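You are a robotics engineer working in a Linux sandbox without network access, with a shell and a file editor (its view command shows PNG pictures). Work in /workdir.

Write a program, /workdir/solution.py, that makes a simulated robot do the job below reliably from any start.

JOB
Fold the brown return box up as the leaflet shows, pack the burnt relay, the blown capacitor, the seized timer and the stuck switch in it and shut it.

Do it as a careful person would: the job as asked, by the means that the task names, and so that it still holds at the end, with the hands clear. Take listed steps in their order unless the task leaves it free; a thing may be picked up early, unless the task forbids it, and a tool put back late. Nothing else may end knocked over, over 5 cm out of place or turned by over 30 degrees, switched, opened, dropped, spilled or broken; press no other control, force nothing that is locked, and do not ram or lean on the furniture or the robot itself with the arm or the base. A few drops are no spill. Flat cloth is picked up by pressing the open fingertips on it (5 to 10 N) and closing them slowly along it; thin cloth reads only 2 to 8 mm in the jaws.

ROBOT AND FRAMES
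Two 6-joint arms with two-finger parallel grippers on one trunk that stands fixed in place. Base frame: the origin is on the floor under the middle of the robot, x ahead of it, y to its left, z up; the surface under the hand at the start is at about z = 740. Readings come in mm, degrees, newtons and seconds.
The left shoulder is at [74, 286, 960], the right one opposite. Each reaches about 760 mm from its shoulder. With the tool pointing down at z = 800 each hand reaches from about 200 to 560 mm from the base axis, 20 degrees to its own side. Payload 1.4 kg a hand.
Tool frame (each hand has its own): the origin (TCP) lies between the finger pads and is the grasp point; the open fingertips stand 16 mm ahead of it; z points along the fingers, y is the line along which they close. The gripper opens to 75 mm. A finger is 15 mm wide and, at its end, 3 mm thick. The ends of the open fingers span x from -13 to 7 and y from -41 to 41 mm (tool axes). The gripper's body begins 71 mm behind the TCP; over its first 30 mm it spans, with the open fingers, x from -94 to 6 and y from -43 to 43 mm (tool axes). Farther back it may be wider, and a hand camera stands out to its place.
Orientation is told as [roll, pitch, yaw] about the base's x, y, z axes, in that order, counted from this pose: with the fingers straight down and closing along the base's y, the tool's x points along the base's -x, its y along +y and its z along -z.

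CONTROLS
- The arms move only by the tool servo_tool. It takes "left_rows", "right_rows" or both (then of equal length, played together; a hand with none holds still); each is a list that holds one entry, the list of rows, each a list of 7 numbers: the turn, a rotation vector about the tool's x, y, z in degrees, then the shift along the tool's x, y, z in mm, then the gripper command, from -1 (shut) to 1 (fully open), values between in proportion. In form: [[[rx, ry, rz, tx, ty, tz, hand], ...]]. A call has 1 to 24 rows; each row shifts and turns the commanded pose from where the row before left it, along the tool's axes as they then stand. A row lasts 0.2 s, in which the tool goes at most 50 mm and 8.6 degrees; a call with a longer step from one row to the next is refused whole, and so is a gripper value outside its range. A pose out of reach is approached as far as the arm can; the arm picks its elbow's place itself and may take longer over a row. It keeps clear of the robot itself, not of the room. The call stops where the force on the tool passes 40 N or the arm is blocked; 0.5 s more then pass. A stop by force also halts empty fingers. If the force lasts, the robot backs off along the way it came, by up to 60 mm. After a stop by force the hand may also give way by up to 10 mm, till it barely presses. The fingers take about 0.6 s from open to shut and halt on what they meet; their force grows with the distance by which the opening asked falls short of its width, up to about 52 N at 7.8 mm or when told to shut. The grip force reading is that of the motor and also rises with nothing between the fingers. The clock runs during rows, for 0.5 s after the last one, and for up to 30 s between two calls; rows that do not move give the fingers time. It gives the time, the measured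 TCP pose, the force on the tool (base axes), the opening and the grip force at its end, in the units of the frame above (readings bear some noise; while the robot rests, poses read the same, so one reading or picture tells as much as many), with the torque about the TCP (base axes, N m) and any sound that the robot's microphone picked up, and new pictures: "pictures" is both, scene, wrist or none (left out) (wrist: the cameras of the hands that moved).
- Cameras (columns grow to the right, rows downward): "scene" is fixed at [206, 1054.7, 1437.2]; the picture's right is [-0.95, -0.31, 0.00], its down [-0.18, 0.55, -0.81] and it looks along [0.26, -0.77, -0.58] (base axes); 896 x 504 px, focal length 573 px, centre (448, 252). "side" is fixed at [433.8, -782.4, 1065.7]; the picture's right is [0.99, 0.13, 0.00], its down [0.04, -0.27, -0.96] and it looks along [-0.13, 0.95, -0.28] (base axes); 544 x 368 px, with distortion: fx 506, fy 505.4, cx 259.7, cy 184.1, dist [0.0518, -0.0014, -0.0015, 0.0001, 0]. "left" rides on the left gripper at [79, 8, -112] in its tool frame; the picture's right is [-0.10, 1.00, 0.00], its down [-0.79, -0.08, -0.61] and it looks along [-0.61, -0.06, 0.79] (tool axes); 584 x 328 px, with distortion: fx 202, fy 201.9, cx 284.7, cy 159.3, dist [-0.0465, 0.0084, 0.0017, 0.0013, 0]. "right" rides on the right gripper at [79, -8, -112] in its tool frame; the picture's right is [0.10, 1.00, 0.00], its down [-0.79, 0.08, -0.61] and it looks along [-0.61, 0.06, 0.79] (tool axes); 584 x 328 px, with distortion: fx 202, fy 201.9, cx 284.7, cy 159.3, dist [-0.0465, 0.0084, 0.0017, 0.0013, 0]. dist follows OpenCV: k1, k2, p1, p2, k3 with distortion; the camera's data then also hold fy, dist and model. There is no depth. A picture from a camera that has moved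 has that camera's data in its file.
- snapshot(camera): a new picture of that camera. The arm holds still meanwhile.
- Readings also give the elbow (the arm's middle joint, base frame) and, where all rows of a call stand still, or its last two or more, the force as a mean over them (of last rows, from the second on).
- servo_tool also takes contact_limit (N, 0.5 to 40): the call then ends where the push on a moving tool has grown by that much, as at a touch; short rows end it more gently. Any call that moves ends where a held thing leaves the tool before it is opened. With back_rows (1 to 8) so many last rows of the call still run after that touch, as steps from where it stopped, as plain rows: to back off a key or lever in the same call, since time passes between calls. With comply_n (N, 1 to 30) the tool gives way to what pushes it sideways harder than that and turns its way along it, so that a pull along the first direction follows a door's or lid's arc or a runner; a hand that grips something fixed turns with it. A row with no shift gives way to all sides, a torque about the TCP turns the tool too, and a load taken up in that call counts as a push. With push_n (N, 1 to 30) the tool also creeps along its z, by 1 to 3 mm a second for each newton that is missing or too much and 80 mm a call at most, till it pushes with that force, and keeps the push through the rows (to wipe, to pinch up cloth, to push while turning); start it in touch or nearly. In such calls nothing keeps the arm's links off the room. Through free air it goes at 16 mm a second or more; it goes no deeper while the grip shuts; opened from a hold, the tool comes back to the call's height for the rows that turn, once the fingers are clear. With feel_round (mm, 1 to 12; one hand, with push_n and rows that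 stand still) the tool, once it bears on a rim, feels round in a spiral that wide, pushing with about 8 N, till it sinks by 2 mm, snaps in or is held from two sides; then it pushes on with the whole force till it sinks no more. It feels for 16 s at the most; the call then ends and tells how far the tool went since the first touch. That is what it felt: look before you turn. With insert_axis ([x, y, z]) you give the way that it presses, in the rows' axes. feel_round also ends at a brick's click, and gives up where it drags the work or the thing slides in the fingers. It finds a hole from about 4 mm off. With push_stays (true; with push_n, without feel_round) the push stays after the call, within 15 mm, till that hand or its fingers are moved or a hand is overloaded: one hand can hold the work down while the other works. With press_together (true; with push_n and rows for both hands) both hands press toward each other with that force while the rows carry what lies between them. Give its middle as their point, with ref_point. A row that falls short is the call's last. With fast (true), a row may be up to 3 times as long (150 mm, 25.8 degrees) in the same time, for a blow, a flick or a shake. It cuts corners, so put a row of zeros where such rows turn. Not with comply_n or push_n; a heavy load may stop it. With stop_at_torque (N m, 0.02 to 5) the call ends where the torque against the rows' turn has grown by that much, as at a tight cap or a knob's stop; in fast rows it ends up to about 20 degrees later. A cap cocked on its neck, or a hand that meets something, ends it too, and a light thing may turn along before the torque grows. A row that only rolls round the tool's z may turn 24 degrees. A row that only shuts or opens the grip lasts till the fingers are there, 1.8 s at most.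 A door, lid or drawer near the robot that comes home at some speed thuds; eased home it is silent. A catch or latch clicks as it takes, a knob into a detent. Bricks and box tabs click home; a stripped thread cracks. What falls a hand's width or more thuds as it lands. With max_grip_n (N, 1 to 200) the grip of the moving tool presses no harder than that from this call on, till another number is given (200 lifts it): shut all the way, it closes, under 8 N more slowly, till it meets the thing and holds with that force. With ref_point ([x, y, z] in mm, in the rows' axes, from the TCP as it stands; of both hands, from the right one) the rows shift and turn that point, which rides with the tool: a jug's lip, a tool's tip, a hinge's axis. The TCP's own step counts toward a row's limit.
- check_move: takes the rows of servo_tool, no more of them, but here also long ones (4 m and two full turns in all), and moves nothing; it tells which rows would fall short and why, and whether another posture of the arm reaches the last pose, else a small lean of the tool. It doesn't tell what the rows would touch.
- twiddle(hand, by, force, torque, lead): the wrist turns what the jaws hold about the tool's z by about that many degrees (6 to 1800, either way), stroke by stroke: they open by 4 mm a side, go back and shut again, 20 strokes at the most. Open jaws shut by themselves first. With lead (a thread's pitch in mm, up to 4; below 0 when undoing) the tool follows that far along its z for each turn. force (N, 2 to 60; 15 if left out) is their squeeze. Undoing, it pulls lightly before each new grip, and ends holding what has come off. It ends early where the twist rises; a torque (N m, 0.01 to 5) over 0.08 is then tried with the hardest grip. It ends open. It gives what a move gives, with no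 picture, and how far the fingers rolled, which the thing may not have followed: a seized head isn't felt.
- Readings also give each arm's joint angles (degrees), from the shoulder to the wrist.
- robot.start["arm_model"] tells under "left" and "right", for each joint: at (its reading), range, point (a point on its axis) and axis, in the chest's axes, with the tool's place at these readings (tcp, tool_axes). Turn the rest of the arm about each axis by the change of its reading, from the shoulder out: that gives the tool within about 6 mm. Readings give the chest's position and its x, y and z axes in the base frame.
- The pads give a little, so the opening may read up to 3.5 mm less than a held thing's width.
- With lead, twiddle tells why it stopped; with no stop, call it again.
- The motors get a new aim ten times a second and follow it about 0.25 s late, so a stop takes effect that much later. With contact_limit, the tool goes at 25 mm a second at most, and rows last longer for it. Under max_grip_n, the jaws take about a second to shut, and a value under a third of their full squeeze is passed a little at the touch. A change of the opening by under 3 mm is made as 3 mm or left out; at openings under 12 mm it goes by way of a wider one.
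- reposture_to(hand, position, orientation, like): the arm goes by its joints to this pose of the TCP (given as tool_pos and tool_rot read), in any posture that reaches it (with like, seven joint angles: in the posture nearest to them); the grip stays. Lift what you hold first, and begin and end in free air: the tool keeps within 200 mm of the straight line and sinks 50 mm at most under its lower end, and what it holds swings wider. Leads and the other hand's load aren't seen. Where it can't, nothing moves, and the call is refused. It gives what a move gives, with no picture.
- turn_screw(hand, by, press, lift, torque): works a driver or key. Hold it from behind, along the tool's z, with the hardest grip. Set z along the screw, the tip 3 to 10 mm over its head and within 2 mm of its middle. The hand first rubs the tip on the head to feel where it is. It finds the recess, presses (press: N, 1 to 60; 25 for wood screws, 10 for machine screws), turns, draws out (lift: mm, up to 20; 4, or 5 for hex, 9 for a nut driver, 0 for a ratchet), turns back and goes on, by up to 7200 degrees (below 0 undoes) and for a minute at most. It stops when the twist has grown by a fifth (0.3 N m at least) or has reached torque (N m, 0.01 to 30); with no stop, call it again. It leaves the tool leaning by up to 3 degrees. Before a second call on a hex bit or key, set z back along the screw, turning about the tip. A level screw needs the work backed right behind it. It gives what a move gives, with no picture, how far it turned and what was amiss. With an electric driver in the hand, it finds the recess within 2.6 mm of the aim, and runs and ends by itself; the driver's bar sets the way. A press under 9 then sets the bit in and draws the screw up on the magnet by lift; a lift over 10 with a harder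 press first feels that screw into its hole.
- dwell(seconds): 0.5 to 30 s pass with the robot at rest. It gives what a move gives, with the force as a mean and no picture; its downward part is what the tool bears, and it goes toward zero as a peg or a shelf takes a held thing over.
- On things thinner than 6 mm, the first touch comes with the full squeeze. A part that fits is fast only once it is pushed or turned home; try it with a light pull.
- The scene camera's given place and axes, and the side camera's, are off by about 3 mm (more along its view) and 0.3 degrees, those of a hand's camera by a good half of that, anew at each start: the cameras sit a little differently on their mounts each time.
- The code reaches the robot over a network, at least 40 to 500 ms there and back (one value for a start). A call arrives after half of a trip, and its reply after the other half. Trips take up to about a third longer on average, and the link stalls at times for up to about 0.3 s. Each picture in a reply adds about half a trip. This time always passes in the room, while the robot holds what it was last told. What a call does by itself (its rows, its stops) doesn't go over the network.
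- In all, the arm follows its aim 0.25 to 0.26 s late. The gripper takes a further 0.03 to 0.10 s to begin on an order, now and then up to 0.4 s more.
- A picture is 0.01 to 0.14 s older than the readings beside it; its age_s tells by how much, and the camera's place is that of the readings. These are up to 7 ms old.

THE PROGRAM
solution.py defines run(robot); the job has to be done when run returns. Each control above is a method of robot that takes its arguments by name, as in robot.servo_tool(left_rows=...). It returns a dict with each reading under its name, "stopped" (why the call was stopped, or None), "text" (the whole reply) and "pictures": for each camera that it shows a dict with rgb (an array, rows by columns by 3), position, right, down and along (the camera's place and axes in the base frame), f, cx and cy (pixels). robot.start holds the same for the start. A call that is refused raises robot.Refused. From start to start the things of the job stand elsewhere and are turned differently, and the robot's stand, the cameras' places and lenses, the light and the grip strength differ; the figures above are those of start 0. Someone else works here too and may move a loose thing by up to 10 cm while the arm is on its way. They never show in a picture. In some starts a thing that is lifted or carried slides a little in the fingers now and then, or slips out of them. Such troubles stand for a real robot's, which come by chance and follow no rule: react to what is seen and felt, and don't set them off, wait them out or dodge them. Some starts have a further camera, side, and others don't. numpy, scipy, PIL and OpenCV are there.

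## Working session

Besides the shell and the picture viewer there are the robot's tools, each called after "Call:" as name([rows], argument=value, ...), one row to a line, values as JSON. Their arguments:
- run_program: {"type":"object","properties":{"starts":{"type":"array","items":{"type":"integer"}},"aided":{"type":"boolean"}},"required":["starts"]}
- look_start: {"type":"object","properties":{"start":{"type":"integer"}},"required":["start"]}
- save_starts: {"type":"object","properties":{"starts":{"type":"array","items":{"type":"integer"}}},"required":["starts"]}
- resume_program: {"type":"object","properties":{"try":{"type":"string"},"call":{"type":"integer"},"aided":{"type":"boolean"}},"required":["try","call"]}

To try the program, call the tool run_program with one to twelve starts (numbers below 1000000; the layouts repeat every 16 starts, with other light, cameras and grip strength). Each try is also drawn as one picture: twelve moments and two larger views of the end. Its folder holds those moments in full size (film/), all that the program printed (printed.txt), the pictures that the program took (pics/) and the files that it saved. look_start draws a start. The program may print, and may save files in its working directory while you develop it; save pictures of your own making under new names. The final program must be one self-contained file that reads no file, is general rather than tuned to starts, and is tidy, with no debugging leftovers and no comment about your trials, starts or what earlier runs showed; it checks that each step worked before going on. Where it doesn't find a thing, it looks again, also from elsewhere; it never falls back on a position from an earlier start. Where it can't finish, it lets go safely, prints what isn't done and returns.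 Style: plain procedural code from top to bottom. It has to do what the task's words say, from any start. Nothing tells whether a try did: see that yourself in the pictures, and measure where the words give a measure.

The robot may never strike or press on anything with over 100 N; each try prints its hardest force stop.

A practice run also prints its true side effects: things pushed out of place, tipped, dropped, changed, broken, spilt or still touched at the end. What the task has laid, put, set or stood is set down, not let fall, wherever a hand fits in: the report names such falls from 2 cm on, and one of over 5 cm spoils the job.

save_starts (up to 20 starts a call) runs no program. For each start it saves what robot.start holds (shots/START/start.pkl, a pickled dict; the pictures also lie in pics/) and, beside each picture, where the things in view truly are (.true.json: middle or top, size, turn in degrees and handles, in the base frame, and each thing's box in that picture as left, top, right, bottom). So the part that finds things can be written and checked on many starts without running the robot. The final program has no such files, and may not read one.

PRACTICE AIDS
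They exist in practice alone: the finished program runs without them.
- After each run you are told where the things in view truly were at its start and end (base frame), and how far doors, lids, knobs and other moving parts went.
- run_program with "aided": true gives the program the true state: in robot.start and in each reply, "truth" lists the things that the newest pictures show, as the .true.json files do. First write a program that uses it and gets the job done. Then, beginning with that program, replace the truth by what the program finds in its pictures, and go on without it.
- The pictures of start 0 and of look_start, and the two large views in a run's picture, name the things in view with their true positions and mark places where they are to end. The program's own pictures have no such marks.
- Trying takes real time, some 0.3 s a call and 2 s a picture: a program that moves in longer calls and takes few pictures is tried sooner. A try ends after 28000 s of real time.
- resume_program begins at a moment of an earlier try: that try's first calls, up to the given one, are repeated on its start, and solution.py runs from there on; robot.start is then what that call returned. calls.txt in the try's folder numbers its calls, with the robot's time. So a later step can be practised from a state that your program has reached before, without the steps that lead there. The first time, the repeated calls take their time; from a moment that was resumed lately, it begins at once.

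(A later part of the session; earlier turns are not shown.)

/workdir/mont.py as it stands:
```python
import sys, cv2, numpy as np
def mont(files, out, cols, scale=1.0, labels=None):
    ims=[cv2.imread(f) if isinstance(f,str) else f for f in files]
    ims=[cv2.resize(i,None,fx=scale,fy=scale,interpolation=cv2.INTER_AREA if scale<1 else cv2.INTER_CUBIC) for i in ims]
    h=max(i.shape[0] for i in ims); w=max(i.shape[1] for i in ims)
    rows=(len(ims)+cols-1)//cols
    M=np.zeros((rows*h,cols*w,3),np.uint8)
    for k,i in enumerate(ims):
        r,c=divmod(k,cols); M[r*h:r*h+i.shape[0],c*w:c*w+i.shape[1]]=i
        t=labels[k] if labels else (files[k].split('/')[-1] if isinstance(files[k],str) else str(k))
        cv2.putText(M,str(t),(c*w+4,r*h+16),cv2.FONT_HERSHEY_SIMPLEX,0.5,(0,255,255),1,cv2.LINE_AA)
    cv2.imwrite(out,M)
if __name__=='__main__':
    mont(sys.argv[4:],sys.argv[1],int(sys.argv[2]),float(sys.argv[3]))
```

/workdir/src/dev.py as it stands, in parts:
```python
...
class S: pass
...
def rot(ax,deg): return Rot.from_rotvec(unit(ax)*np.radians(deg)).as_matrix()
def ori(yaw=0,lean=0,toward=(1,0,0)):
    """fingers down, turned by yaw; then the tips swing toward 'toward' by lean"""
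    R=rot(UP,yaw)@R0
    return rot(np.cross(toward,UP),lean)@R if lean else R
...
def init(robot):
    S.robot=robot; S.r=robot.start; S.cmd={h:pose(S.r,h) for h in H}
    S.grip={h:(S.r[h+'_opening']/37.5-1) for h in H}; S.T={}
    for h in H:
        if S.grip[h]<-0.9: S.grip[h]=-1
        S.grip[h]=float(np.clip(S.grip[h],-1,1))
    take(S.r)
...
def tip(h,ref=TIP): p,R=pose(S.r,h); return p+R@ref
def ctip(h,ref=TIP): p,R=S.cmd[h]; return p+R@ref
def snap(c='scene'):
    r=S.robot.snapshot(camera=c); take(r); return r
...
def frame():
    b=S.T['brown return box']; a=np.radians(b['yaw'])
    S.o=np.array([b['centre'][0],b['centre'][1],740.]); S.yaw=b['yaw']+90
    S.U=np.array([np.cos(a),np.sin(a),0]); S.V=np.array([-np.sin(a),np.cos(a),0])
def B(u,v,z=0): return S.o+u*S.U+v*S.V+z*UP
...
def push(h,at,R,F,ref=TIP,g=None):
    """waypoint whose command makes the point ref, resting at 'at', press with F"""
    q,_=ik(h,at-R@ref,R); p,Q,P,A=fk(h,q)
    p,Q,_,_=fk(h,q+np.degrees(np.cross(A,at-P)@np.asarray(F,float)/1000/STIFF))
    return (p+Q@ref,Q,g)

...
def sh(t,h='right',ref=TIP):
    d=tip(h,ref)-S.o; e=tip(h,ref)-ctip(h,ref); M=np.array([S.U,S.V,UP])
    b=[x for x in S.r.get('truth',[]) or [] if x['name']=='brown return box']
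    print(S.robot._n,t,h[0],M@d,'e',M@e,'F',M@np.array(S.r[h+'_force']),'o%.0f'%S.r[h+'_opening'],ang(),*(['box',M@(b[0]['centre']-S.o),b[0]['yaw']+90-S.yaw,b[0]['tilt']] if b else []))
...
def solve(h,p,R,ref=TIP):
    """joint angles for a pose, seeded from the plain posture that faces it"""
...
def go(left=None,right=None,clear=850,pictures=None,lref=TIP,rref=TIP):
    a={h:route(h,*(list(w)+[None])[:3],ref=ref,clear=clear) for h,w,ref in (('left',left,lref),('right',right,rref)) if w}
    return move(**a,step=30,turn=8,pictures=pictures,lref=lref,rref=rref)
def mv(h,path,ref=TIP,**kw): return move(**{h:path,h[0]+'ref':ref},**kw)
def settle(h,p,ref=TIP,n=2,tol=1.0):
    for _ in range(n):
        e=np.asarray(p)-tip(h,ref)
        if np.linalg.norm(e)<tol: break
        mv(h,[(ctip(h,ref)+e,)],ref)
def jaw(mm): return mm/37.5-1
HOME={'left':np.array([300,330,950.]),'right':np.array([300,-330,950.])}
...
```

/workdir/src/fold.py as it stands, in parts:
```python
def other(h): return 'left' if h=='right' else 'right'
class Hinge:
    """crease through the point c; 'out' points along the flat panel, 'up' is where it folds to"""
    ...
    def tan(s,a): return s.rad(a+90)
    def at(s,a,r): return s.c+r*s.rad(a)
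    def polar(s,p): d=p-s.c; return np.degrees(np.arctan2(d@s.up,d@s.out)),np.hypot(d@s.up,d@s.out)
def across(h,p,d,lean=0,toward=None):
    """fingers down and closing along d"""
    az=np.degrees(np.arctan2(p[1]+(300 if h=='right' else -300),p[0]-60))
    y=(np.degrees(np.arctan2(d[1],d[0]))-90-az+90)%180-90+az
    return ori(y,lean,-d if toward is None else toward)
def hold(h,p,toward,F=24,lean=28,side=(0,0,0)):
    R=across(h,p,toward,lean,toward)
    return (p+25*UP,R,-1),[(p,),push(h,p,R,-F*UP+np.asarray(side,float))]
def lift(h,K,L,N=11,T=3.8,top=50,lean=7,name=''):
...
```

```bash
cd /workdir; head -32 runs/013_start8/printed.txt; ls runs/013_start8/film runs/013_start8/pics | head -70
```

```text
4 a l [-143.4   49.1   -0.6] e [-23.4  -0.9   9.4] F [-4.4 -0.4  5.1] o0  box [0. 0. 2.] 0.0 0
4 a r [149.   49.1  -0.2] e [29.  -0.9  9.8] F [ 3.8 -1.   3.6] o0  box [0. 0. 2.] 0.0 0
5 a l [-85.7 118.1   0.3] e [-30.9 -13.9  10.3] F [-5.7 -4.6  3.2] o0  box [52.1 61.1  2. ] -2.0 0
5 a r [194.  110.3   0.3] e [  8.8 -17.5  10.3] F [-0.8  4.2  3.6] o0  box [52.1 61.1  2. ] -2.0 0
6 a l [-148.3   42.8  109.8] e [-2.   1.2 -0.2] F [0.1 2.2 0.2] o0  box [52.1 61.1  2. ] -2.0 0
6 a r [252.6  33.4 109.5] e [-1.1 -1.2 -0.5] F [-0.5  1.2  0. ] o0  box [52.1 61.1  2. ] -2.0 0
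[423.   2. 740.] -1.0
11 engaged z0=739.2 r [131.5 -20.4  -0.3] e [ 53.7 -10.7   0.4] F [ 9.5 -3.7  2.3] o75  box [0. 0. 1.] 0.0 0
12 lifted r [ 92.8 -17.5  26.6] e [22.7 -6.1 -8.2] F [-0.7 -0.9  0.8] o74 RS=4 box [0. 0. 1.] 0.0 0
   polar 87.36731497958154 27.37647377046304
13 rest r [137.4 -23.7  83.1] e [ 3.8 -3.7 -3.1] F [ 0.8 -3.6 -1.6] o0 RS=4 box [0. 0. 1.] 0.0 0
16 engaged z0=738.9 r [131.4 -21.8  -0.6] e [ 53.7 -12.1   0.5] F [ 8.7 -2.7  3.9] o75 RS=4 box [0. 0. 1.] 0.0 0
17 lifted r [126.9 -22.   18.7] e [ 56.8 -10.7 -15.8] F [ 8.7 -0.3 -1.1] o75 RS=26 box [0. 0. 1.] 0.0 0
   polar 29.197468095732493 40.58319572497084
18 rest r [161.8 -23.   50.2] e [ 4.5 -3.  -2.1] F [ 0.2  0.9 -2.1] o0 RS=9 box [0. 0. 1.] 0.0 0
21 engaged z0=739.1 r [130.6 -21.5  -0.5] e [ 52.8 -11.8   0.4] F [ 9.5 -1.6  3. ] o75 RS=9 box [0. 0. 1.] 0.0 0
22 lifted r [121.6 -21.5  23.5] e [ 52.1 -10.2 -10.5] F [ 8.4 -0.8 -2. ] o75 RS=38 box [0. 0. 1.] 0.0 0
   polar 39.1039300959607 38.74677971113177
23 rest r [158.3 -23.1  56.2] e [ 3.5 -3.1 -2.8] F [ 0.2 -0.2  0.1] o0 RS=16 box [0. 0. 1.] 0.0 0
26 fold90 r [ 85.4 -21.1  43.5] e [22.5 -2.7 -9. ] F [ 5.6 -3.5  0.3] o0 RS=95 box [0. 0. 1.] 0.0 0
   polar (np.float64(98.21133856781461), np.float64(42.42023694360035))
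27 fold140 r [ 58.  -21.8  30.6] e [ 6.2  2.6 16.3] F [ 4.6 -1.6  5.4] o0 RFe=-4 RBe=-4 RS=136 box [0. 0. 1.] 0.0 0
   polar (np.float64(139.0127870090138), np.float64(44.410977829303135))
28 fold170 r [ 55.4 -21.8  23.7] e [-11.2   8.7  43.3] F [ 3.8 -1.1 14.6] o0 RFe=-23 RBe=-23 RS=145 box [0. 0. 1.] 0.0 0
   polar (np.float64(148.393772648536), np.float64(42.44441912652357))
29 press r [ 53.  -21.6  12.4] e [-50.8  30.3  69. ] F [ 0.7 -0.8 21.2] o0 RFe=-77 RBe=-77 RS=161 box [0. 0. 1.] 0.0 0
30 free r [121.4 -22.5  72.3] e [ 2.9 -2.5 -3.5] F [-0.5  0.2 -0.5] o0 RFe=-39 RBe=-39 RS=90 box [0. 0. 1.] 0.0 0
31 done l [-30.8   6.2  97.6] e [-0.8 -3.8 -2.4] F [-1.5 -2.3 -0.7] o0 RFe=-39 RBe=-39 RS=90 box [0. 0. 2.] 0.0 0
[423.   2. 740.] -1.0
36 engaged z0=740.4 l [-135.6  -23.4    1. ] e [-56.9 -12.    1.9] F [-10.3  -1.3   5.1] o75 RFe=-39 RBe=-39 RS=89 box [0. 0. 1.] 0.0 0
37 lifted l [-92.2 -23.   31.5] e [-18.5 -10.7  -6.7] F [ 1.2 -1.5 -1.5] o75 RFe=-39 RBe=-39 RS=88 LS=6 box [0. 0. 1.] 0.0 0
   polar 88.69219635659768 31.12370408129737
runs/013_start8/film:
00_88s.png
01_101s.png
02_115s.png
03_121s.png
04_133s.png
05_151s.png
06_168s.png
07_187s.png
08_206s.png
09_231s.png
10_248s.png
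11_256s.png

runs/013_start8/pics:
077_left.json
077_left.png
077_right.json
077_right.png
077_scene.json
077_scene.png
078_scene.json
078_scene.png
083_scene.json
083_scene.png
090_right.json
090_right.png
091_right.json
091_right.png
096_right.json
096_right.png
098_right.json
098_right.png
103_right.json
103_right.png
104_right.json
104_right.png
108_right.json
108_right.png
109_right.json
109_right.png
110_right.json
110_right.png
111_right.json
111_right.png
111_scene.json
111_scene.png
112_right.json
112_right.png
113_scene.json
113_scene.png
120_left.json
120_left.png
121_left.json
121_left.png
126_left.json
126_left.png
127_left.json
127_left.png
131_left.json
131_left.png
133_left.json
133_left.png
136_left.json
136_left.png
137_left.json
137_left.png
139_left.json
139_left.png
140_left.json
```

View /workdir/runs/013_start8/film.png

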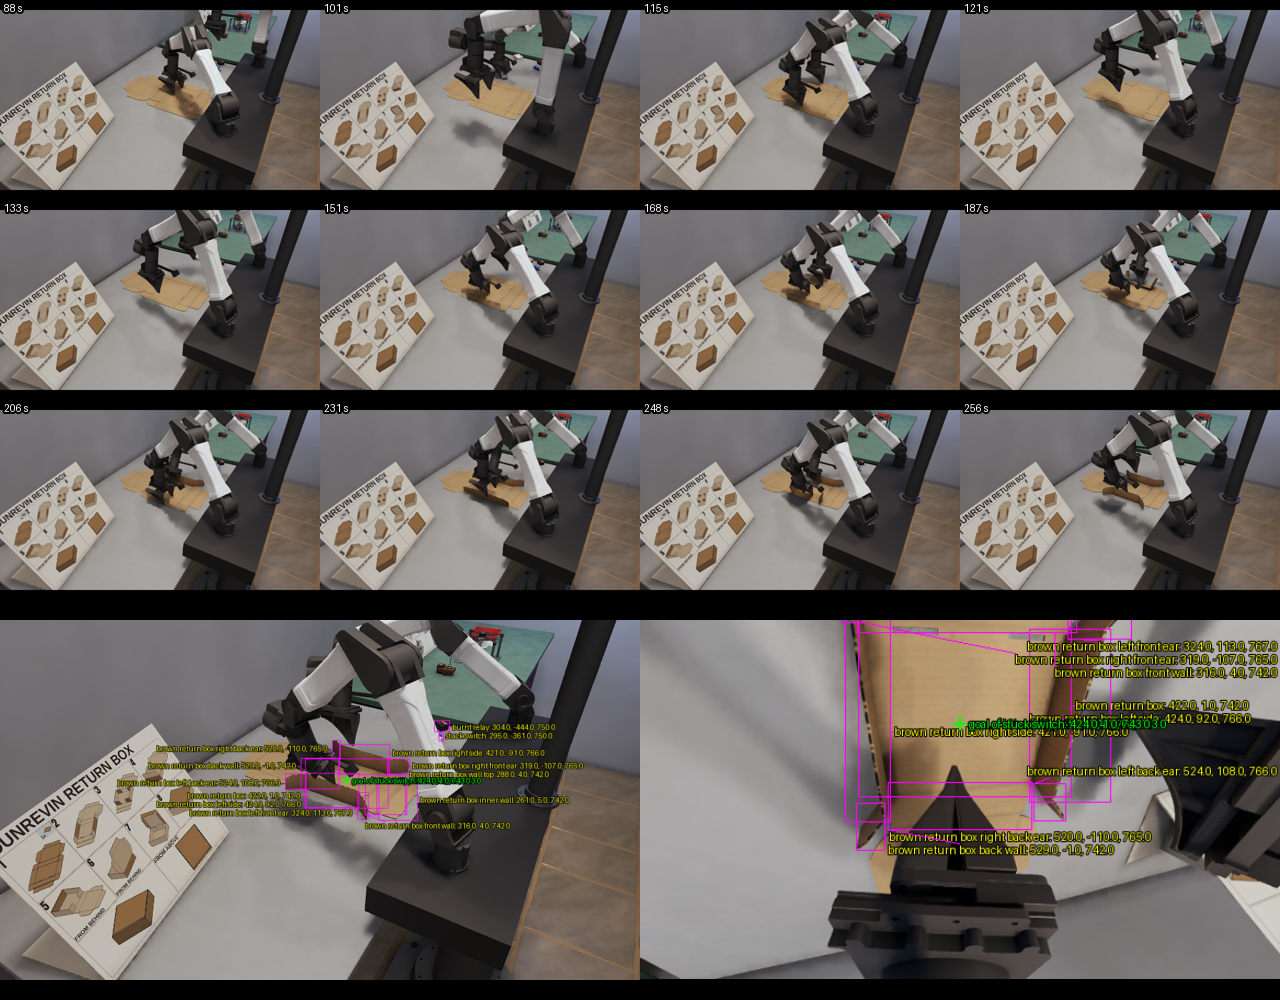

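```bash
cd /workdir; cat >> src/fold.py <<'E'
def ear(h,s,f,end=185):
    K=Hinge(B(s*91.5,f*78.3,27),f*S.V,-s*S.U); R=ori(S.yaw,10 if f<0 else 5,S.V)
    go(**{h:(K.at(-70,42),R,-1)},clear=815)
    def w(a): return push(h,K.at(min(a,170)-12,42),R,np.interp(a,[-40,0,90,170,200],[0,1.2,2,3,6])*K.tan(min(a,170)))
    mv(h,[w(a) for a in range(-50,91,20)],step=10,pictures='wrist'); sh('ear90',h); print('   polar',K.polar(tip(h)))
    mv(h,[w(a) for a in (110,130,150,170,end)],step=10,pictures='wrist'); sh('ear170',h); print('   polar',K.polar(tip(h)))
    mv(h,[(K.at(a,42),R) for a in (140,120,100,80,60)]+[(K.at(60,42)+50*UP,)],step=12,pictures='wrist'); sh('free',h)
E
cat > src/e5.py <<'E'
def run(robot):
    init(robot); snap(); frame()
    for h,s,end in (('left',-1,185),('right',1,200)):
        o=other(h)
        if h=='right': go(left=(B(-150,0,150),ori(0)))
        w,path=hold(o,B(-s*35,0,3),s*S.U,F=18); go(**{o:w},clear=820); mv(o,path,step=10)
        for f in (-1,1): ear(h,s,f,end)
        mv(o,[(B(-s*35,0,10),),(B(-s*35,0,100),)],pictures='scene'); sh('done',o); frame()
        if h=='left': go(right=(B(150,0,150),ori(0)))
    h='right'; o='left'
    go(right=(B(100,-150,150),ori(0)))
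    p=B(-40,30,3); R=ori(S.yaw-90,28,S.U); go(left=(p+25*UP,R,-1),clear=820); mv(o,[(p,),push(o,p,R,-24*UP)],step=10)
    K=Hinge(B(30,-81.7,1.5),-S.V)
    for k in range(2):
        lift(h,K,104,N=5,T=1.8,top=40); snap(); sh('rest')
        if S.T['front wall']['now']>8: break
E
cat src/dev.py src/fold.py src/e5.py > solution.py; tail -1 runs/013_start8/calls.txt
```

```text
113 255.8 s servo_tool
```

Call:
resume_program(try="013_start8", call=113, aided=true)

```text
start 8: the program ran to its end; ended at 365 s after 42 calls; force stops 1, the hardest at 41 N; side effects: none; picture: runs/014_start8/film.png
truly, at the start (base frame, mm): brown return box middle [312.0, 97.0, 741.0], turned -94.0 degrees; burnt relay middle [457.0, -112.0, 750.0], turned 40.0 degrees; brown return box inside top [314.0, 97.0, 743.0], turned -94.0 degrees; blown capacitor middle [372.0, -146.0, 750.0], turned 150.0 degrees; seized timer middle [378.0, -219.0, 751.0], turned -89.0 degrees; stuck switch middle [259.0, -134.0, 750.0], turned 139.0 degrees; brown return box left side middle [321.0, 213.0, 741.0], turned to 0.0 degrees (shut 90.0, open 0.0); brown return box back wall middle [418.0, 89.0, 741.0], turned to -0.0 degrees (shut 90.0, open 0.0); brown return box front wall middle [206.0, 106.0, 741.0], turned to -0.0 degrees (shut 90.0, open 0.0); brown return box right side middle [303.0, -18.0, 741.0], turned to 0.0 degrees (shut 90.0, open 0.0); brown return box wall top middle [178.0, 108.0, 741.0], turned to -0.0 degrees (shut 90.0, open 0.0); brown return box left back ear middle [426.0, 205.0, 741.0], turned to 0.0 degrees (shut 90.0, open 0.0); brown return box left front ear middle [214.0, 221.0, 741.0], turned to -0.0 degrees (shut 90.0, open 0.0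); brown return box inner wall middle [151.0, 110.0, 741.0], turned to -0.0 degrees (shut 90.0, open 0.0); brown return box right back ear middle [409.0, -26.0, 741.0], turned to 0.0 degrees (shut 90.0, open 0.0); brown return box right front ear middle [196.0, -10.0, 741.0], turned to -0.0 degrees (shut 90.0, open 0.0)
truly, at the end (base frame, mm): brown return box middle [355.0, 43.0, 742.0], turned -90.0 degrees; burnt relay middle [304.0, -444.0, 750.0], turned -35.0 degrees; brown return box inside top [356.0, 43.0, 743.0], turned -90.0 degrees; blown capacitor middle [381.0, -445.0, 750.0], turned 145.0 degrees; seized timer middle [469.0, -452.0, 751.0], turned 148.0 degrees; stuck switch middle [295.0, -361.0, 750.0], turned 153.0 degrees; brown return box right front ear middle [247.0, -50.0, 766.0], turned to -3.3 degrees (shut 90.0, open 0.0); brown return box left side middle [355.0, 133.0, 766.0], turned to 91.5 degrees (shut 90.0, open 0.0); brown return box back wall middle [461.0, 43.0, 741.0], turned to -0.0 degrees (shut 90.0, open 0.0); brown return box front wall middle [248.0, 43.0, 742.0], turned to 0.0 degrees (shut 90.0, open 0.0); brown return box wall top middle [220.0, 43.0, 742.0], turned to 0.1 degrees (shut 90.0, open 0.0); brown return box right side middle [355.0, -49.0, 766.0], turned to 90.4 degrees (shut 90.0, open 0.0); brown return box inner wall middle [193.0, 43.0, 742.0], turned to 1.1 degrees (shut 90.0, open 0.0); brown return box left back ear middle [460.0, 134.0, 766.0], turned to -1.5 degrees (shut 90.0, open 0.0); brown return box right back ear middle [460.0, -48.0, 766.0], turned to 1.9 degrees (shut 90.0, open 0.0); brown return box left front ear middle [247.0, 135.0, 766.0], turned to -3.0 degrees (shut 90.0, open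 0.0)
truly, parts that move: brown return box left side turns from 90 (shut) to 0 (open) degrees: 0 at the start, 0 to 161 on the way, 91.5 at the end; brown return box back wall turns from 90 (shut) to 0 (open) degrees: -0 at the start, -2.5 to 0.8 on the way, -0 at the end; brown return box front wall turns from 90 (shut) to 0 (open) degrees: -0 at the start, -3.4 to 0.6 on the way, 0 at the end; brown return box right side turns from 90 (shut) to 0 (open) degrees: 0 at the start, 0 to 160.7 on the way, 90.4 at the end; brown return box wall top turns from 90 (shut) to 0 (open) degrees: -0 at the start, -0.1 to 1.2 on the way, 0.1 at the end; brown return box left back ear turns from 90 (shut) to 0 (open) degrees: 0 at the start, -78.3 to 14.4 on the way, -1.5 at the end; brown return box left front ear turns from 90 (shut) to 0 (open) degrees: -0 at the start, -78.3 to 11.1 on the way, -3 at the end; brown return box inner wall turns from 90 (shut) to 0 (open) degrees: -0 at the start, -0 to 1.5 on the way, 1.1 at the end
hat pose from this posture; short by 9.0 mm and 0.0 degrees)"]
   ! 333.7 ["right hand out of reach, approached as far as the arm can: row 1 (row 1: the arm can't take that pose from this posture; short by 10.0 mm and 0.0 degrees)"]
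   ! 342.0 ["right hand out of reach, approached as far as the arm can: row 12 (row 12: the arm would meet the robot's body; short by 6.0 mm and 0.0 degrees)", 'stops so far: 1, the hardest at 41 N', 'stopped in row 12 (left hand): the force on the tool passed its limit at 41 N (the readings are from after the stop) (hand on the other arm); the commanded pose is now the measured one']
   ! 347.4 ['the right forearm leant on something, up to 18 N', 'stops so far: 1, the hardest at 41 N']
   ! 348.2 ['stops so far: 1, the hardest at 41 N']
34 engaged z0=791.3 r [  26.9 -144.5   67.7] e [ 3.6 15.7 21.8] F [5.1 1.1 6.2] o75 RFe=-3 LFe=-3 RBe=2 RS=90 LS=92 box [-52.6 -81.9   1. ] 1.0 0
   ! 349.9 ['right hand out of reach, approached as far as the arm can: row 5 (row 5: the arm would meet the other arm; short by 7.0 mm and 0.0 degrees)', 'stops so far: 1, the hardest at 41 N']
35 lifted r [  34.9 -139.8   73.5] e [0. 0. 0.] F [ 4.  -3.1  8.3] o75 RFe=-3 LFe=-3 RBe=2 RS=90 LS=92 box [-52.6 -79.9   1. ] 1.0 0
   polar 20.848680316401147 62.217537267372684
   ! 352.5 ['stops so far: 1, the hardest at 41 N']
36 rest r [  19.7 -199.9   47.3] e [-10.3   2.8 -11.1] F [0.3 0.2 0.3] o0 RFe=-3 LFe=-3 RBe=2 RS=90 LS=92 box [-48.7 -75.9   1. ] 1.0 0
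37 rest r [  19.1 -162.6   51.4] e [-10.9   2.9 -11.5] F [0.3 0.2 0.3] o0 RFe=-3 LFe=-3 RBe=2 RS=90 LS=92 box [-48.7 -75.9   1. ] 1.0 0
   ! 354.2 ['stops so far: 1, the hardest at 41 N']
   ! 355.6 ['stops so far: 1, the hardest at 41 N']
   ! 357.4 ['stops so far: 1, the hardest at 41 N']
40 engaged z0=744.4 r [  18.6 -191.9    4.1] e [ -4.1 -32.1   4.4] F [ 2.2 -7.  12.5] o75 RFe=-3 LFe=-3 RBe=2 RS=90 LS=92 box [-44.8 -69.8   2. ] 1.0 0
   ! 361.2 ['stops so far: 1, the hardest at 41 N']
41 lifted r [  30.7 -167.    39.4] e [  6.8 -25.2 -37.8] F [ 0.1 -2.1 -8. ] o75 RFe=-3 LFe=-3 RBe=2 RS=90 LS=92 box [-38.9 -63.7   2. ] 1.0 0
   polar 22.281654003703423 92.23669150283678
   ! 364.4 ['stops so far: 1, the hardest at 41 N']
42 rest r [  21.7 -202.1   42.6] e [ -8.3   0.2 -17.5] F [ 0.1  0.1 -0.3] o0 RFe=-3 LFe=-3 RBe=2 RS=90 LS=92 box [-38.9 -63.7   2. ] 1.0 0
43 rest r [  21.  -164.8   46.5] e [ -9.    0.3 -18.2] F [ 0.1  0.1 -0.3] o0 RFe=-3 LFe=-3 RBe=2 RS=90 LS=92 box [-38.9 -63.7   2. ] 1.0 0
```

```bash
cd /workdir; cut -c1-230 runs/014_start8/printed.txt | head -48
```

```text
6 ear90 l [ -78.8 -108.1   31.3] e [-32.5 -36.5   1.1] F [-5.  -5.   1.2] o0 RFe=-39 LFe=11 RBe=-39 LBe=-40 RS=88 LS=112 FW=-3 box [-0.  1.  3.] 0.0 1
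   polar (np.float64(23.012395103051578), np.float64(32.378410321313524))
7 ear170 l [-101.6  -42.2   29.8] e [ 2.  -0.8  5.6] F [-0.6 -0.2  0.9] o0 RFe=-39 LFe=-3 RBe=-39 LBe=-40 RS=88 LS=92 box [-0.  2.  1.] -1.0 0
   polar (np.float64(-164.45475560409878), np.float64(37.51030463369978))
8 free l [-57.4 -97.6  78.3] e [-2.3  1.7  1.3] F [-0.8  0.1 -1. ] o0 RFe=-39 LFe=-3 RBe=-39 LBe=-40 RS=88 LS=92 box [-0.  2.  1.] -1.0 0
10 ear90 l [-77.  105.8  32.6] e [-25.3  34.7   7.5] F [-3.8  6.3 -0.4] o0 RFe=-39 RBe=-39 LBe=14 RS=88 LS=105 BW=-2 LID=2 box [-0.  2.  2.] -1.0 1
   polar (np.float64(27.872417294232896), np.float64(31.09362622322185))
11 ear170 l [-103.8   31.2   25.8] e [1.9 3.2 2.1] F [-0.8 -0.7 -0.3] o0 RFe=-39 LFe=-3 RBe=-39 RS=87 LS=92 box [1. 0. 1.] 0.0 0
   polar (np.float64(-165.3330258334128), np.float64(48.66205565578025))
   ! 285.7 ["left hand out of reach, approached as far as the arm can: row 11 (row 11: the arm can't take that pose from this posture; short by 8.0 mm and 0.0 degrees)"]
12 free l [-48.5  87.9  35.9] e [0. 0. 0.] F [-0.3  0.1  0.9] o0 RFe=-39 RBe=-39 RS=87 LS=92 box [2. 0. 1.] 0.0 0
13 done r [33.8 -0.8 99.9] e [-1.2 -0.8 -0.1] F [ 1.4 -0.2 -0.4] o0 RFe=-39 RBe=-39 RS=87 LS=92 box [ 4.  -0.9  2. ] 0.0 0
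   ! 290.9 ["left hand out of reach, approached as far as the arm can: row 1 (row 1: the arm can't take that pose from this posture; short by 13.0 mm and 0.0 degrees)"]
   ! 291.7 ["left hand out of reach, approached as far as the arm can: row 1 (row 1: the arm can't take that pose from this posture; short by 11.0 mm and 0.0 degrees)"]
19 ear90 r [  76.9 -112.1   31.4] e [ 30.6 -40.1   1.3] F [ 4.2 -8.   4.7] o0 RFe=11 LFe=-3 RBe=-39 RS=106 LS=92 FW=-2 box [0. 0. 2.] 0.0 0
   polar (np.float64(23.3291617811971), np.float64(36.820154622005155))
20 ear170 r [109.6 -40.5  29.5] e [-3.9  2.4  6.1] F [-1.5  1.4 -0.7] o0 RFe=-3 LFe=-3 RBe=-39 RS=90 LS=92 box [0. 0. 1.] 0.0 0
   polar (np.float64(-154.38488298267512), np.float64(41.86561775444667))
21 free r [ 58.3 -96.5  77.2] e [3.2 2.8 0.2] F [ 0.3 -0.4  0.2] o0 RFe=-3 LFe=-3 RBe=-39 RS=90 LS=92 box [0. 0. 1.] 0.0 0
23 ear90 r [ 75.2 106.1  33.1] e [23.6 34.6  8. ] F [ 2.2  6.6 -0.3] o0 LFe=-3 RBe=16 RS=102 LS=92 BW=-2 box [0. 0. 2.] 0.0 0
   polar (np.float64(30.411592377296557), np.float64(32.238599994650116))
24 ear170 r [113.4  26.2  25.7] e [-2.4  2.5  2.6] F [-1.   1.6  0.6] o0 RFe=-3 LFe=-3 RBe=2 RS=91 LS=92 box [-0.9 -3.   1. ] -1.0 0
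   polar (np.float64(-157.20922864229053), np.float64(56.56493057967607))
   ! 321.9 ["right hand out of reach, approached as far as the arm can: row 13 (row 13: the arm can't take that pose from this posture; short by 7.0 mm and 0.0 degrees)"]
25 free r [60.8 91.9 35.1] e [0. 0. 0.] F [ 2.2 -1.9  1.5] o0 LFe=-3 RS=134 LS=92 box [-0.9 -3.   1. ] -1.0 0
26 done l [-34.9  -2.5  99.9] e [ 0.1 -2.5 -0.1] F [-1.8 -2.8 -0.6] o0 LFe=-3 RS=129 LS=92 box [-5.9 -3.1  1. ] 0.0 0
   ! 325.1 ["right hand out of reach, approached as far as the arm can: row 1 (row 1: the arm can't take that pose from this posture; short by 9.0 mm and 0.0 degrees)"]
   ! 333.7 ["right hand out of reach, approached as far as the arm can: row 1 (row 1: the arm can't take that pose from this posture; short by 10.0 mm and 0.0 degrees)"]
   ! 342.0 ["right hand out of reach, approached as far as the arm can: row 12 (row 12: the arm would meet the robot's body; short by 6.0 mm and 0.0 degrees)", 'stops so far: 1, the hardest at 41 N', 'stopped in row 12 (left hand)
   ! 347.4 ['the right forearm leant on something, up to 18 N', 'stops so far: 1, the hardest at 41 N']
   ! 348.2 ['stops so far: 1, the hardest at 41 N']
34 engaged z0=791.3 r [  26.9 -144.5   67.7] e [ 3.6 15.7 21.8] F [5.1 1.1 6.2] o75 RFe=-3 LFe=-3 RBe=2 RS=90 LS=92 box [-52.6 -81.9   1. ] 1.0 0
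   ! 349.9 ['right hand out of reach, approached as far as the arm can: row 5 (row 5: the arm would meet the other arm; short by 7.0 mm and 0.0 degrees)', 'stops so far: 1, the hardest at 41 N']
35 lifted r [  34.9 -139.8   73.5] e [0. 0. 0.] F [ 4.  -3.1  8.3] o75 RFe=-3 LFe=-3 RBe=2 RS=90 LS=92 box [-52.6 -79.9   1. ] 1.0 0
   polar 20.848680316401147 62.217537267372684
   ! 352.5 ['stops so far: 1, the hardest at 41 N']
36 rest r [  19.7 -199.9   47.3] e [-10.3   2.8 -11.1] F [0.3 0.2 0.3] o0 RFe=-3 LFe=-3 RBe=2 RS=90 LS=92 box [-48.7 -75.9   1. ] 1.0 0
37 rest r [  19.1 -162.6   51.4] e [-10.9   2.9 -11.5] F [0.3 0.2 0.3] o0 RFe=-3 LFe=-3 RBe=2 RS=90 LS=92 box [-48.7 -75.9   1. ] 1.0 0
   ! 354.2 ['stops so far: 1, the hardest at 41 N']
   ! 355.6 ['stops so far: 1, the hardest at 41 N']
   ! 357.4 ['stops so far: 1, the hardest at 41 N']
40 engaged z0=744.4 r [  18.6 -191.9    4.1] e [ -4.1 -32.1   4.4] F [ 2.2 -7.  12.5] o75 RFe=-3 LFe=-3 RBe=2 RS=90 LS=92 box [-44.8 -69.8   2. ] 1.0 0
   ! 361.2 ['stops so far: 1, the hardest at 41 N']
41 lifted r [  30.7 -167.    39.4] e [  6.8 -25.2 -37.8] F [ 0.1 -2.1 -8. ] o75 RFe=-3 LFe=-3 RBe=2 RS=90 LS=92 box [-38.9 -63.7   2. ] 1.0 0
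   polar 22.281654003703423 92.23669150283678
   ! 364.4 ['stops so far: 1, the hardest at 41 N']
42 rest r [  21.7 -202.1   42.6] e [ -8.3   0.2 -17.5] F [ 0.1  0.1 -0.3] o0 RFe=-3 LFe=-3 RBe=2 RS=90 LS=92 box [-38.9 -63.7   2. ] 1.0 0
43 rest r [  21.  -164.8   46.5] e [ -9.    0.3 -18.2] F [ 0.1  0.1 -0.3] o0 RFe=-3 LFe=-3 RBe=2 RS=90 LS=92 box [-38.9 -63.7   2. ] 1.0 0
```

View /workdir/runs/014_start8/film.png

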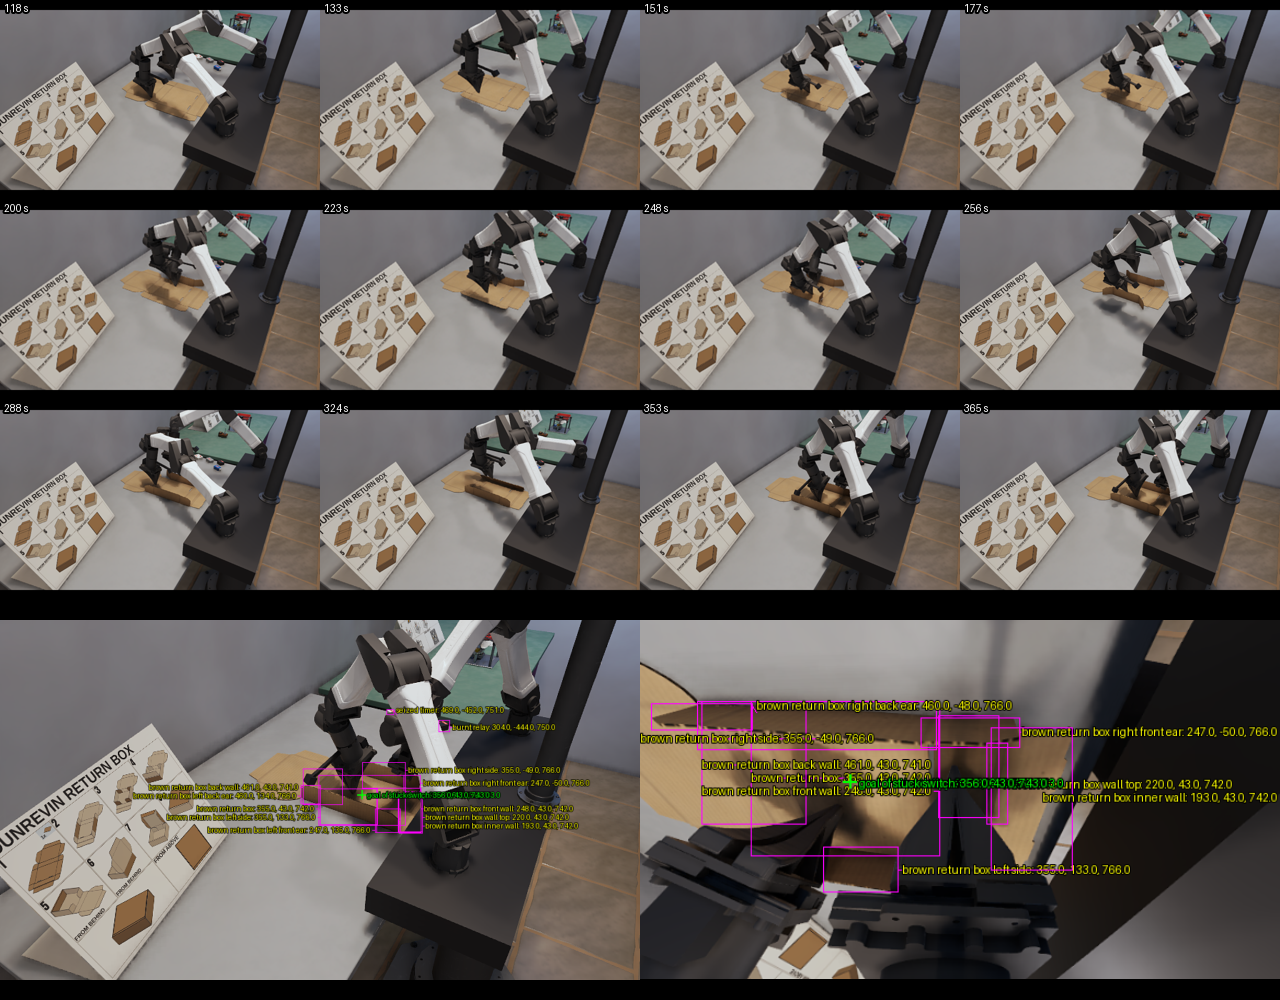

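```bash
cd /workdir; cat >> src/fold.py <<'E'
def carry(h,local,R,o,yaw,via=None):
    """grip a wall at the box point 'local' and slide the box to o, yaw"""
    p=B(*local); go(**{h:(p+35*UP,R,jaw(40))},clear=830); mv(h,[(p,)],step=12); settle(h,p,n=1)
    mv(h,[(ctip(h),None,-1,1)],max_grip_n=20); print('grip',S.r[h+'_opening'],S.r[h+'_finger_force'])
    d=p-S.o; path=[]
    for k in np.linspace(0,1,9)[1:]:
        Q=rot(UP,(yaw-S.yaw)*max(0,(k-0.25)/0.75)); path.append((S.o+(o-S.o)*min(1,k*2)+Q@d+UP,Q@R))
    mv(h,path,step=12,turn=4); settle(h,path[-1][0],n=1)
    mv(h,[(ctip(h),None,jaw(30),1),(ctip(h)+50*UP,)],pictures='scene')
def ear(h,s,f,a0=-25,end=165,r=38):
    K=Hinge(B(s*91.5,f*78.3,30),f*S.V,-s*S.U)
    mid=across(h,K.at(80,r),K.tan(80)); ax=np.cross(K.out,K.up)
    def R(a): return rot(ax,a-80)@mid
    b=a0
    while solve(h,K.at(a0,r),R(b))[1]>0.5 and b<40: b+=5
    print('start',b,'end',solve(h,K.at(end,r),R(end))[1])
    b+=3
    go(**{h:(K.at(a0,r)+35*UP,R(b),jaw(45))},clear=815); mv(h,[(K.at(a0,r),)],step=12)
    mv(h,[(K.at(b,r),None,-1,3)],max_grip_n=25,pictures='wrist'); sh('grip',h)
    def w(a): return push(h,K.at(a,r),R(a),1.0*K.tan(a))
    mv(h,[w(a) for a in range(b+10,91,15)],step=10,turn=7,pictures='wrist'); sh('ear90',h); print('   polar',K.polar(tip(h)))
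    mv(h,[w(a) for a in (105,120,135,150,end)],step=10,turn=7,pictures='wrist'); sh('ear170',h); print('   polar',K.polar(tip(h)))
    mv(h,[(K.at(a,r),R(a)) for a in (140,120,100,85)]+[(K.at(85,r),None,jaw(25),1),(K.at(85,r)+45*UP,)],step=12,turn=8,pictures='wrist'); sh('free',h)
E
cat > src/e5.py <<'E'
def run(robot):
    init(robot); snap(); frame()
    go(left=(HOME['left'],ori(0)))
    carry('right',(91.5,40,28),ori(S.yaw),np.array([390,-100,740.]),90); frame(); print(S.o,S.yaw)
    p=B(0,260,3); R=ori(S.yaw-90,25,-S.V); go(left=(p+25*UP,R,-1),clear=850); mv('left',[(p,),push('left',p,R,-16*UP)],step=10)
    for s,f in ((1,-1),(-1,-1),(1,1),(-1,1)): ear('right',s,f,a0=-35)
    go(right=(B(0,-200,150),ori(0))); mv('left',[(p,),(p+100*UP,)],pictures='scene'); sh('done')
E
cat src/dev.py src/fold.py src/e5.py > solution.py
```

```text
(no output)
```

Call:
resume_program(try="013_start8", call=113, aided=true)

```text
start 8: the program ran to its end; ended at 368 s after 38 calls; force stops 0; side effects: none; picture: runs/015_start8/film.png
truly, at the start (base frame, mm): brown return box middle [312.0, 97.0, 741.0], turned -94.0 degrees; burnt relay middle [457.0, -112.0, 750.0], turned 40.0 degrees; brown return box inside top [314.0, 97.0, 743.0], turned -94.0 degrees; blown capacitor middle [372.0, -146.0, 750.0], turned 150.0 degrees; seized timer middle [378.0, -219.0, 751.0], turned -89.0 degrees; stuck switch middle [259.0, -134.0, 750.0], turned 139.0 degrees; brown return box left side middle [321.0, 213.0, 741.0], turned to 0.0 degrees (shut 90.0, open 0.0); brown return box back wall middle [418.0, 89.0, 741.0], turned to -0.0 degrees (shut 90.0, open 0.0); brown return box front wall middle [206.0, 106.0, 741.0], turned to -0.0 degrees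 (shut 90.0, open 0.0); brown return box right side middle [303.0, -18.0, 741.0], turned to 0.0 degrees (shut 90.0, open 0.0); brown return box wall top middle [178.0, 108.0, 741.0], turned to -0.0 degrees (shut 90.0, open 0.0); brown return box left back ear middle [426.0, 205.0, 741.0], turned to 0.0 degrees (shut 90.0, open 0.0); brown return box left front ear middle [214.0, 221.0, 741.0], turned to -0.0 degrees (shut 90.0, open 0.0); brown return box inner wall middle [151.0, 110.0, 741.0], turned to -0.0 degrees (shut 90.0, open 0.0); brown return box right back ear middle [409.0, -26.0, 741.0], turned to 0.0 degrees (shut 90.0, open 0.0); brown return box right front ear middle [196.0, -10.0, 741.0], turned to -0.0 degrees (shut 90.0, open 0.0)
truly, at the end (base frame, mm): brown return box middle [400.0, -110.0, 742.0], turned -1.0 degrees; burnt relay middle [304.0, -444.0, 750.0], turned -35.0 degrees; brown return box inside top [400.0, -108.0, 743.0], turned -1.0 degrees; blown capacitor middle [381.0, -445.0, 750.0], turned 145.0 degrees; seized timer middle [469.0, -452.0, 751.0], turned 148.0 degrees; stuck switch middle [295.0, -361.0, 750.0], turned 153.0 degrees; brown return box lid flap middle [403.0, 194.0, 742.0], turned to 0.4 degrees (shut 90.0, open 0.0); brown return box lid middle [402.0, 98.0, 741.0], turned to 0.2 degrees (shut 90.0, open 0.0); brown return box right lid wing middle [508.0, 99.0, 742.0], turned to 0.1 degrees (shut 90.0, open 0.0); brown return box left lid wing middle [296.0, 102.0, 742.0], turned to 0.0 degrees (shut 90.0, open 0.0); brown return box inner wall middle [398.0, -271.0, 742.0], turned to -0.0 degrees (shut 90.0, open 0.0); brown return box wall top middle [398.0, -244.0, 742.0], turned to -0.0 degrees (shut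 90.0, open 0.0); brown return box left front ear middle [335.0, -191.0, 768.0], turned to 83.0 degrees (shut 90.0, open 0.0); brown return box front wall middle [398.0, -216.0, 742.0], turned to 0.0 degrees (shut 90.0, open 0.0); brown return box right front ear middle [462.0, -191.0, 767.0], turned to 84.6 degrees (shut 90.0, open 0.0); brown return box back wall middle [401.0, -3.0, 742.0], turned to -0.2 degrees (shut 90.0, open 0.0)
truly, parts that move: brown return box left side turns from 90 (shut) to 0 (open) degrees: 0 at the start, 0 to 91.5 on the way, 86.1 at the end; brown return box back wall turns from 90 (shut) to 0 (open) degrees: -0 at the start, -1.7 to 5 on the way, -0.2 at the end; brown return box front wall turns from 90 (shut) to 0 (open) degrees: -0 at the start, -0.7 to 0.4 on the way, 0 at the end; brown return box right side turns from 90 (shut) to 0 (open) degrees: 0 at the start, 0 to 92 on the way, 89.1 at the end; brown return box wall top turns from 90 (shut) to 0 (open) degrees: -0 at the start, -0 to -0 on the way, -0 at the end; brown return box left back ear turns from 90 (shut) to 0 (open) degrees: 0 at the start, -40.2 to 167.4 on the way, 87.9 at the end; brown return box left front ear turns from 90 (shut) to 0 (open) degrees: -0 at the start, -40.2 to 160.4 on the way, 83 at the end; brown return box inner wall turns from 90 (shut) to 0 (open) degrees: -0 at the start, -0 to -0 on the way, -0 at the end
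943))
18 ear170 r [ 78.3 -37.8  37.6] e [-12.1   1.5   5.4] F [-2.5 -1.4  1.8] o3 RFe=162 RBe=-39 RS=90 box [1.  0.1 2. ] 0.0 0
   polar (np.float64(161.95012238553727), np.float64(42.549259177707675))
19 free r [ 53.1 -80.9  76.6] e [-0.6  0.7  1.6] F [ 0.   0.  -0.9] o25 RFe=85 RS=90 box [ 1.1 -0.9  2. ] 0.0 0
start -5 end 0.0004871167072107113
22 grip r [ -93.5 -117.2   32.3] e [-0.7 -0.9  2.3] F [ 0.7  0.  -0.9] o21 RFe=85 LFe=-11 LS=92 box [ 1.1 -0.9  2. ] 0.0 0
23 ear90 r [-48.2 -81.7  33.9] e [ 2.8 -4.2  3.3] F [-1.  -1.8 -0.4] o2 RFe=85 LFe=79 LS=90 box [2.  0.1 3. ] 0.0 1
   polar (np.float64(85.53731889112764), np.float64(43.39333904400656))
24 ear170 r [-76.1 -29.9  32.7] e [11.8 12.3  3.3] F [ 2.4  3.1 -0.6] o2 RFe=85 LFe=160 LBe=-40 LS=90 box [2.  0.1 2. ] 0.0 0
   polar (np.float64(162.3429546896022), np.float64(50.7464953998038))
25 free r [-54.  -82.2  75.1] e [-0.3 -0.6  0.1] F [-1.   0.2 -1.1] o26 RFe=85 LFe=83 LS=90 box [2.  0.1 2. ] 0.0 0
start 10 end 0.0018766665559395812
28 grip r [ 88.3 114.4  32.1] e [ 5.3 -0.9  2.1] F [-3.3 -3.3 -0.3] o17 RFe=85 RBe=-6 LBe=-40 RS=88 LS=90 box [2.  0.1 2. ] 0.0 0
29 ear90 r [61.7 86.1 32.6] e [ 9.8 10.1  3.7] F [-1.4 -1.8 -0.3] o3 RFe=85 RBe=79 LBe=-40 RS=90 LS=90 box [2.  0.1 2. ] 0.0 0
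   polar (np.float64(75.32420876072628), np.float64(30.793084243300076))
30 ear170 r [98.9 64.8 33.4] e [10.3 24.1  2.3] F [ 1.1  2.8 -0.3] o5 RFe=85 RBe=138 RS=92 LS=90 BW=-2 LID=3 box [35.3 -3.5  6. ] 7.0 1
   polar (np.float64(-151.29381577922368), np.float64(15.340140557662156))
31 free r [56.1 77.3 73.4] e [ 2.5 -4.3 -1.6] F [-2.4 -2.7 -0.1] o24 RFe=85 RBe=75 LBe=-40 RS=89 LS=90 box [17.5 -6.8  2. ] 4.0 0
start -35 end 0.011391541798793911
34 grip r [-106.5  114.8   32.6] e [5.2 4.3 2.6] F [-0.5 -1.3 -0.1] o2 LFe=83 RBe=75 LBe=-25 RS=89 LS=88 box [17.5 -6.8  2. ] 4.0 0
35 ear90 r [-41.5  77.2  35.2] e [13.1  1.1  6.1] F [4.3 1.3 1.3] o2 LFe=83 RBe=75 LBe=90 RS=89 LS=86 BW=3 box [17.5 -6.8  6. ] 4.0 3
   polar (np.float64(91.30791869941443), np.float64(49.99994606222663))
36 ear170 r [-76.8  35.5  35.9] e [12.9 -2.2  7.6] F [ 3.5 -1.4  4.1] o3 LFe=83 RBe=75 LBe=167 LS=88 BW=5 box [14.5 -6.   9. ] 3.0 5
   polar (np.float64(160.99646884150224), np.float64(45.27910629587179))
37 free r [-50.3  79.1  72.7] e [ 3.3 -2.5 -2.3] F [ 0.6 -1.5 -0.5] o26 LFe=83 RBe=75 LBe=88 RS=89 LS=86 box [14.5 -7.   2. ] 3.0 0
39 done r [   1.9 -198.   152.4] e [1.9 2.  2.4] F [0.5 0.4 0.1] o26 RFe=85 LFe=83 box [14.5 -7.   2. ] 3.0 0
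```

```bash
cd /workdir; cut -c1-200 runs/015_start8/printed.txt | head -12; ls runs/015_start8/film; tail -1 runs/015_start8/calls.txt; python3 mont.py v/a.png 3 0.9 $(ls runs/015_start8/pics/*_right.png | tail -12)
```

```text
grip 2.6 16.6
[ 386. -102.  740.] 86.0
start -35 end 0.0033825554695342042
16 grip r [ 113.7 -109.3   35.7] e [2.1 1.2 5.7] F [ 1.7  1.2 -0.5] o2 RFe=-29 RS=90 box [0. 0. 2.] 0.0 0
17 ear90 r [ 50.9 -80.2  36. ] e [-2.9 -2.8  5.7] F [-2.1 -1.   0.2] o2 RFe=85 LFe=-40 RS=91 box [ 0.1 -1.   2. ] 0.0 0
   polar (np.float64(87.37241141834424), np.float64(40.65997256479943))
18 ear170 r [ 78.3 -37.8  37.6] e [-12.1   1.5   5.4] F [-2.5 -1.4  1.8] o3 RFe=162 RBe=-39 RS=90 box [1.  0.1 2. ] 0.0 0
   polar (np.float64(161.95012238553727), np.float64(42.549259177707675))
19 free r [ 53.1 -80.9  76.6] e [-0.6  0.7  1.6] F [ 0.   0.  -0.9] o25 RFe=85 RS=90 box [ 1.1 -0.9  2. ] 0.0 0
start -5 end 0.0004871167072107113
22 grip r [ -93.5 -117.2   32.3] e [-0.7 -0.9  2.3] F [ 0.7  0.  -0.9] o21 RFe=85 LFe=-11 LS=92 box [ 1.1 -0.9  2. ] 0.0 0
23 ear90 r [-48.2 -81.7  33.9] e [ 2.8 -4.2  3.3] F [-1.  -1.8 -0.4] o2 RFe=85 LFe=79 LS=90 box [2.  0.1 3. ] 0.0 1
00_253s.png
01_256s.png
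02_256s.png
03_271s.png
04_275s.png
05_293s.png
06_308s.png
07_325s.png
08_345s.png
09_366s.png
10_368s.png
11_368s.png
151 368.0 s servo_tool
```

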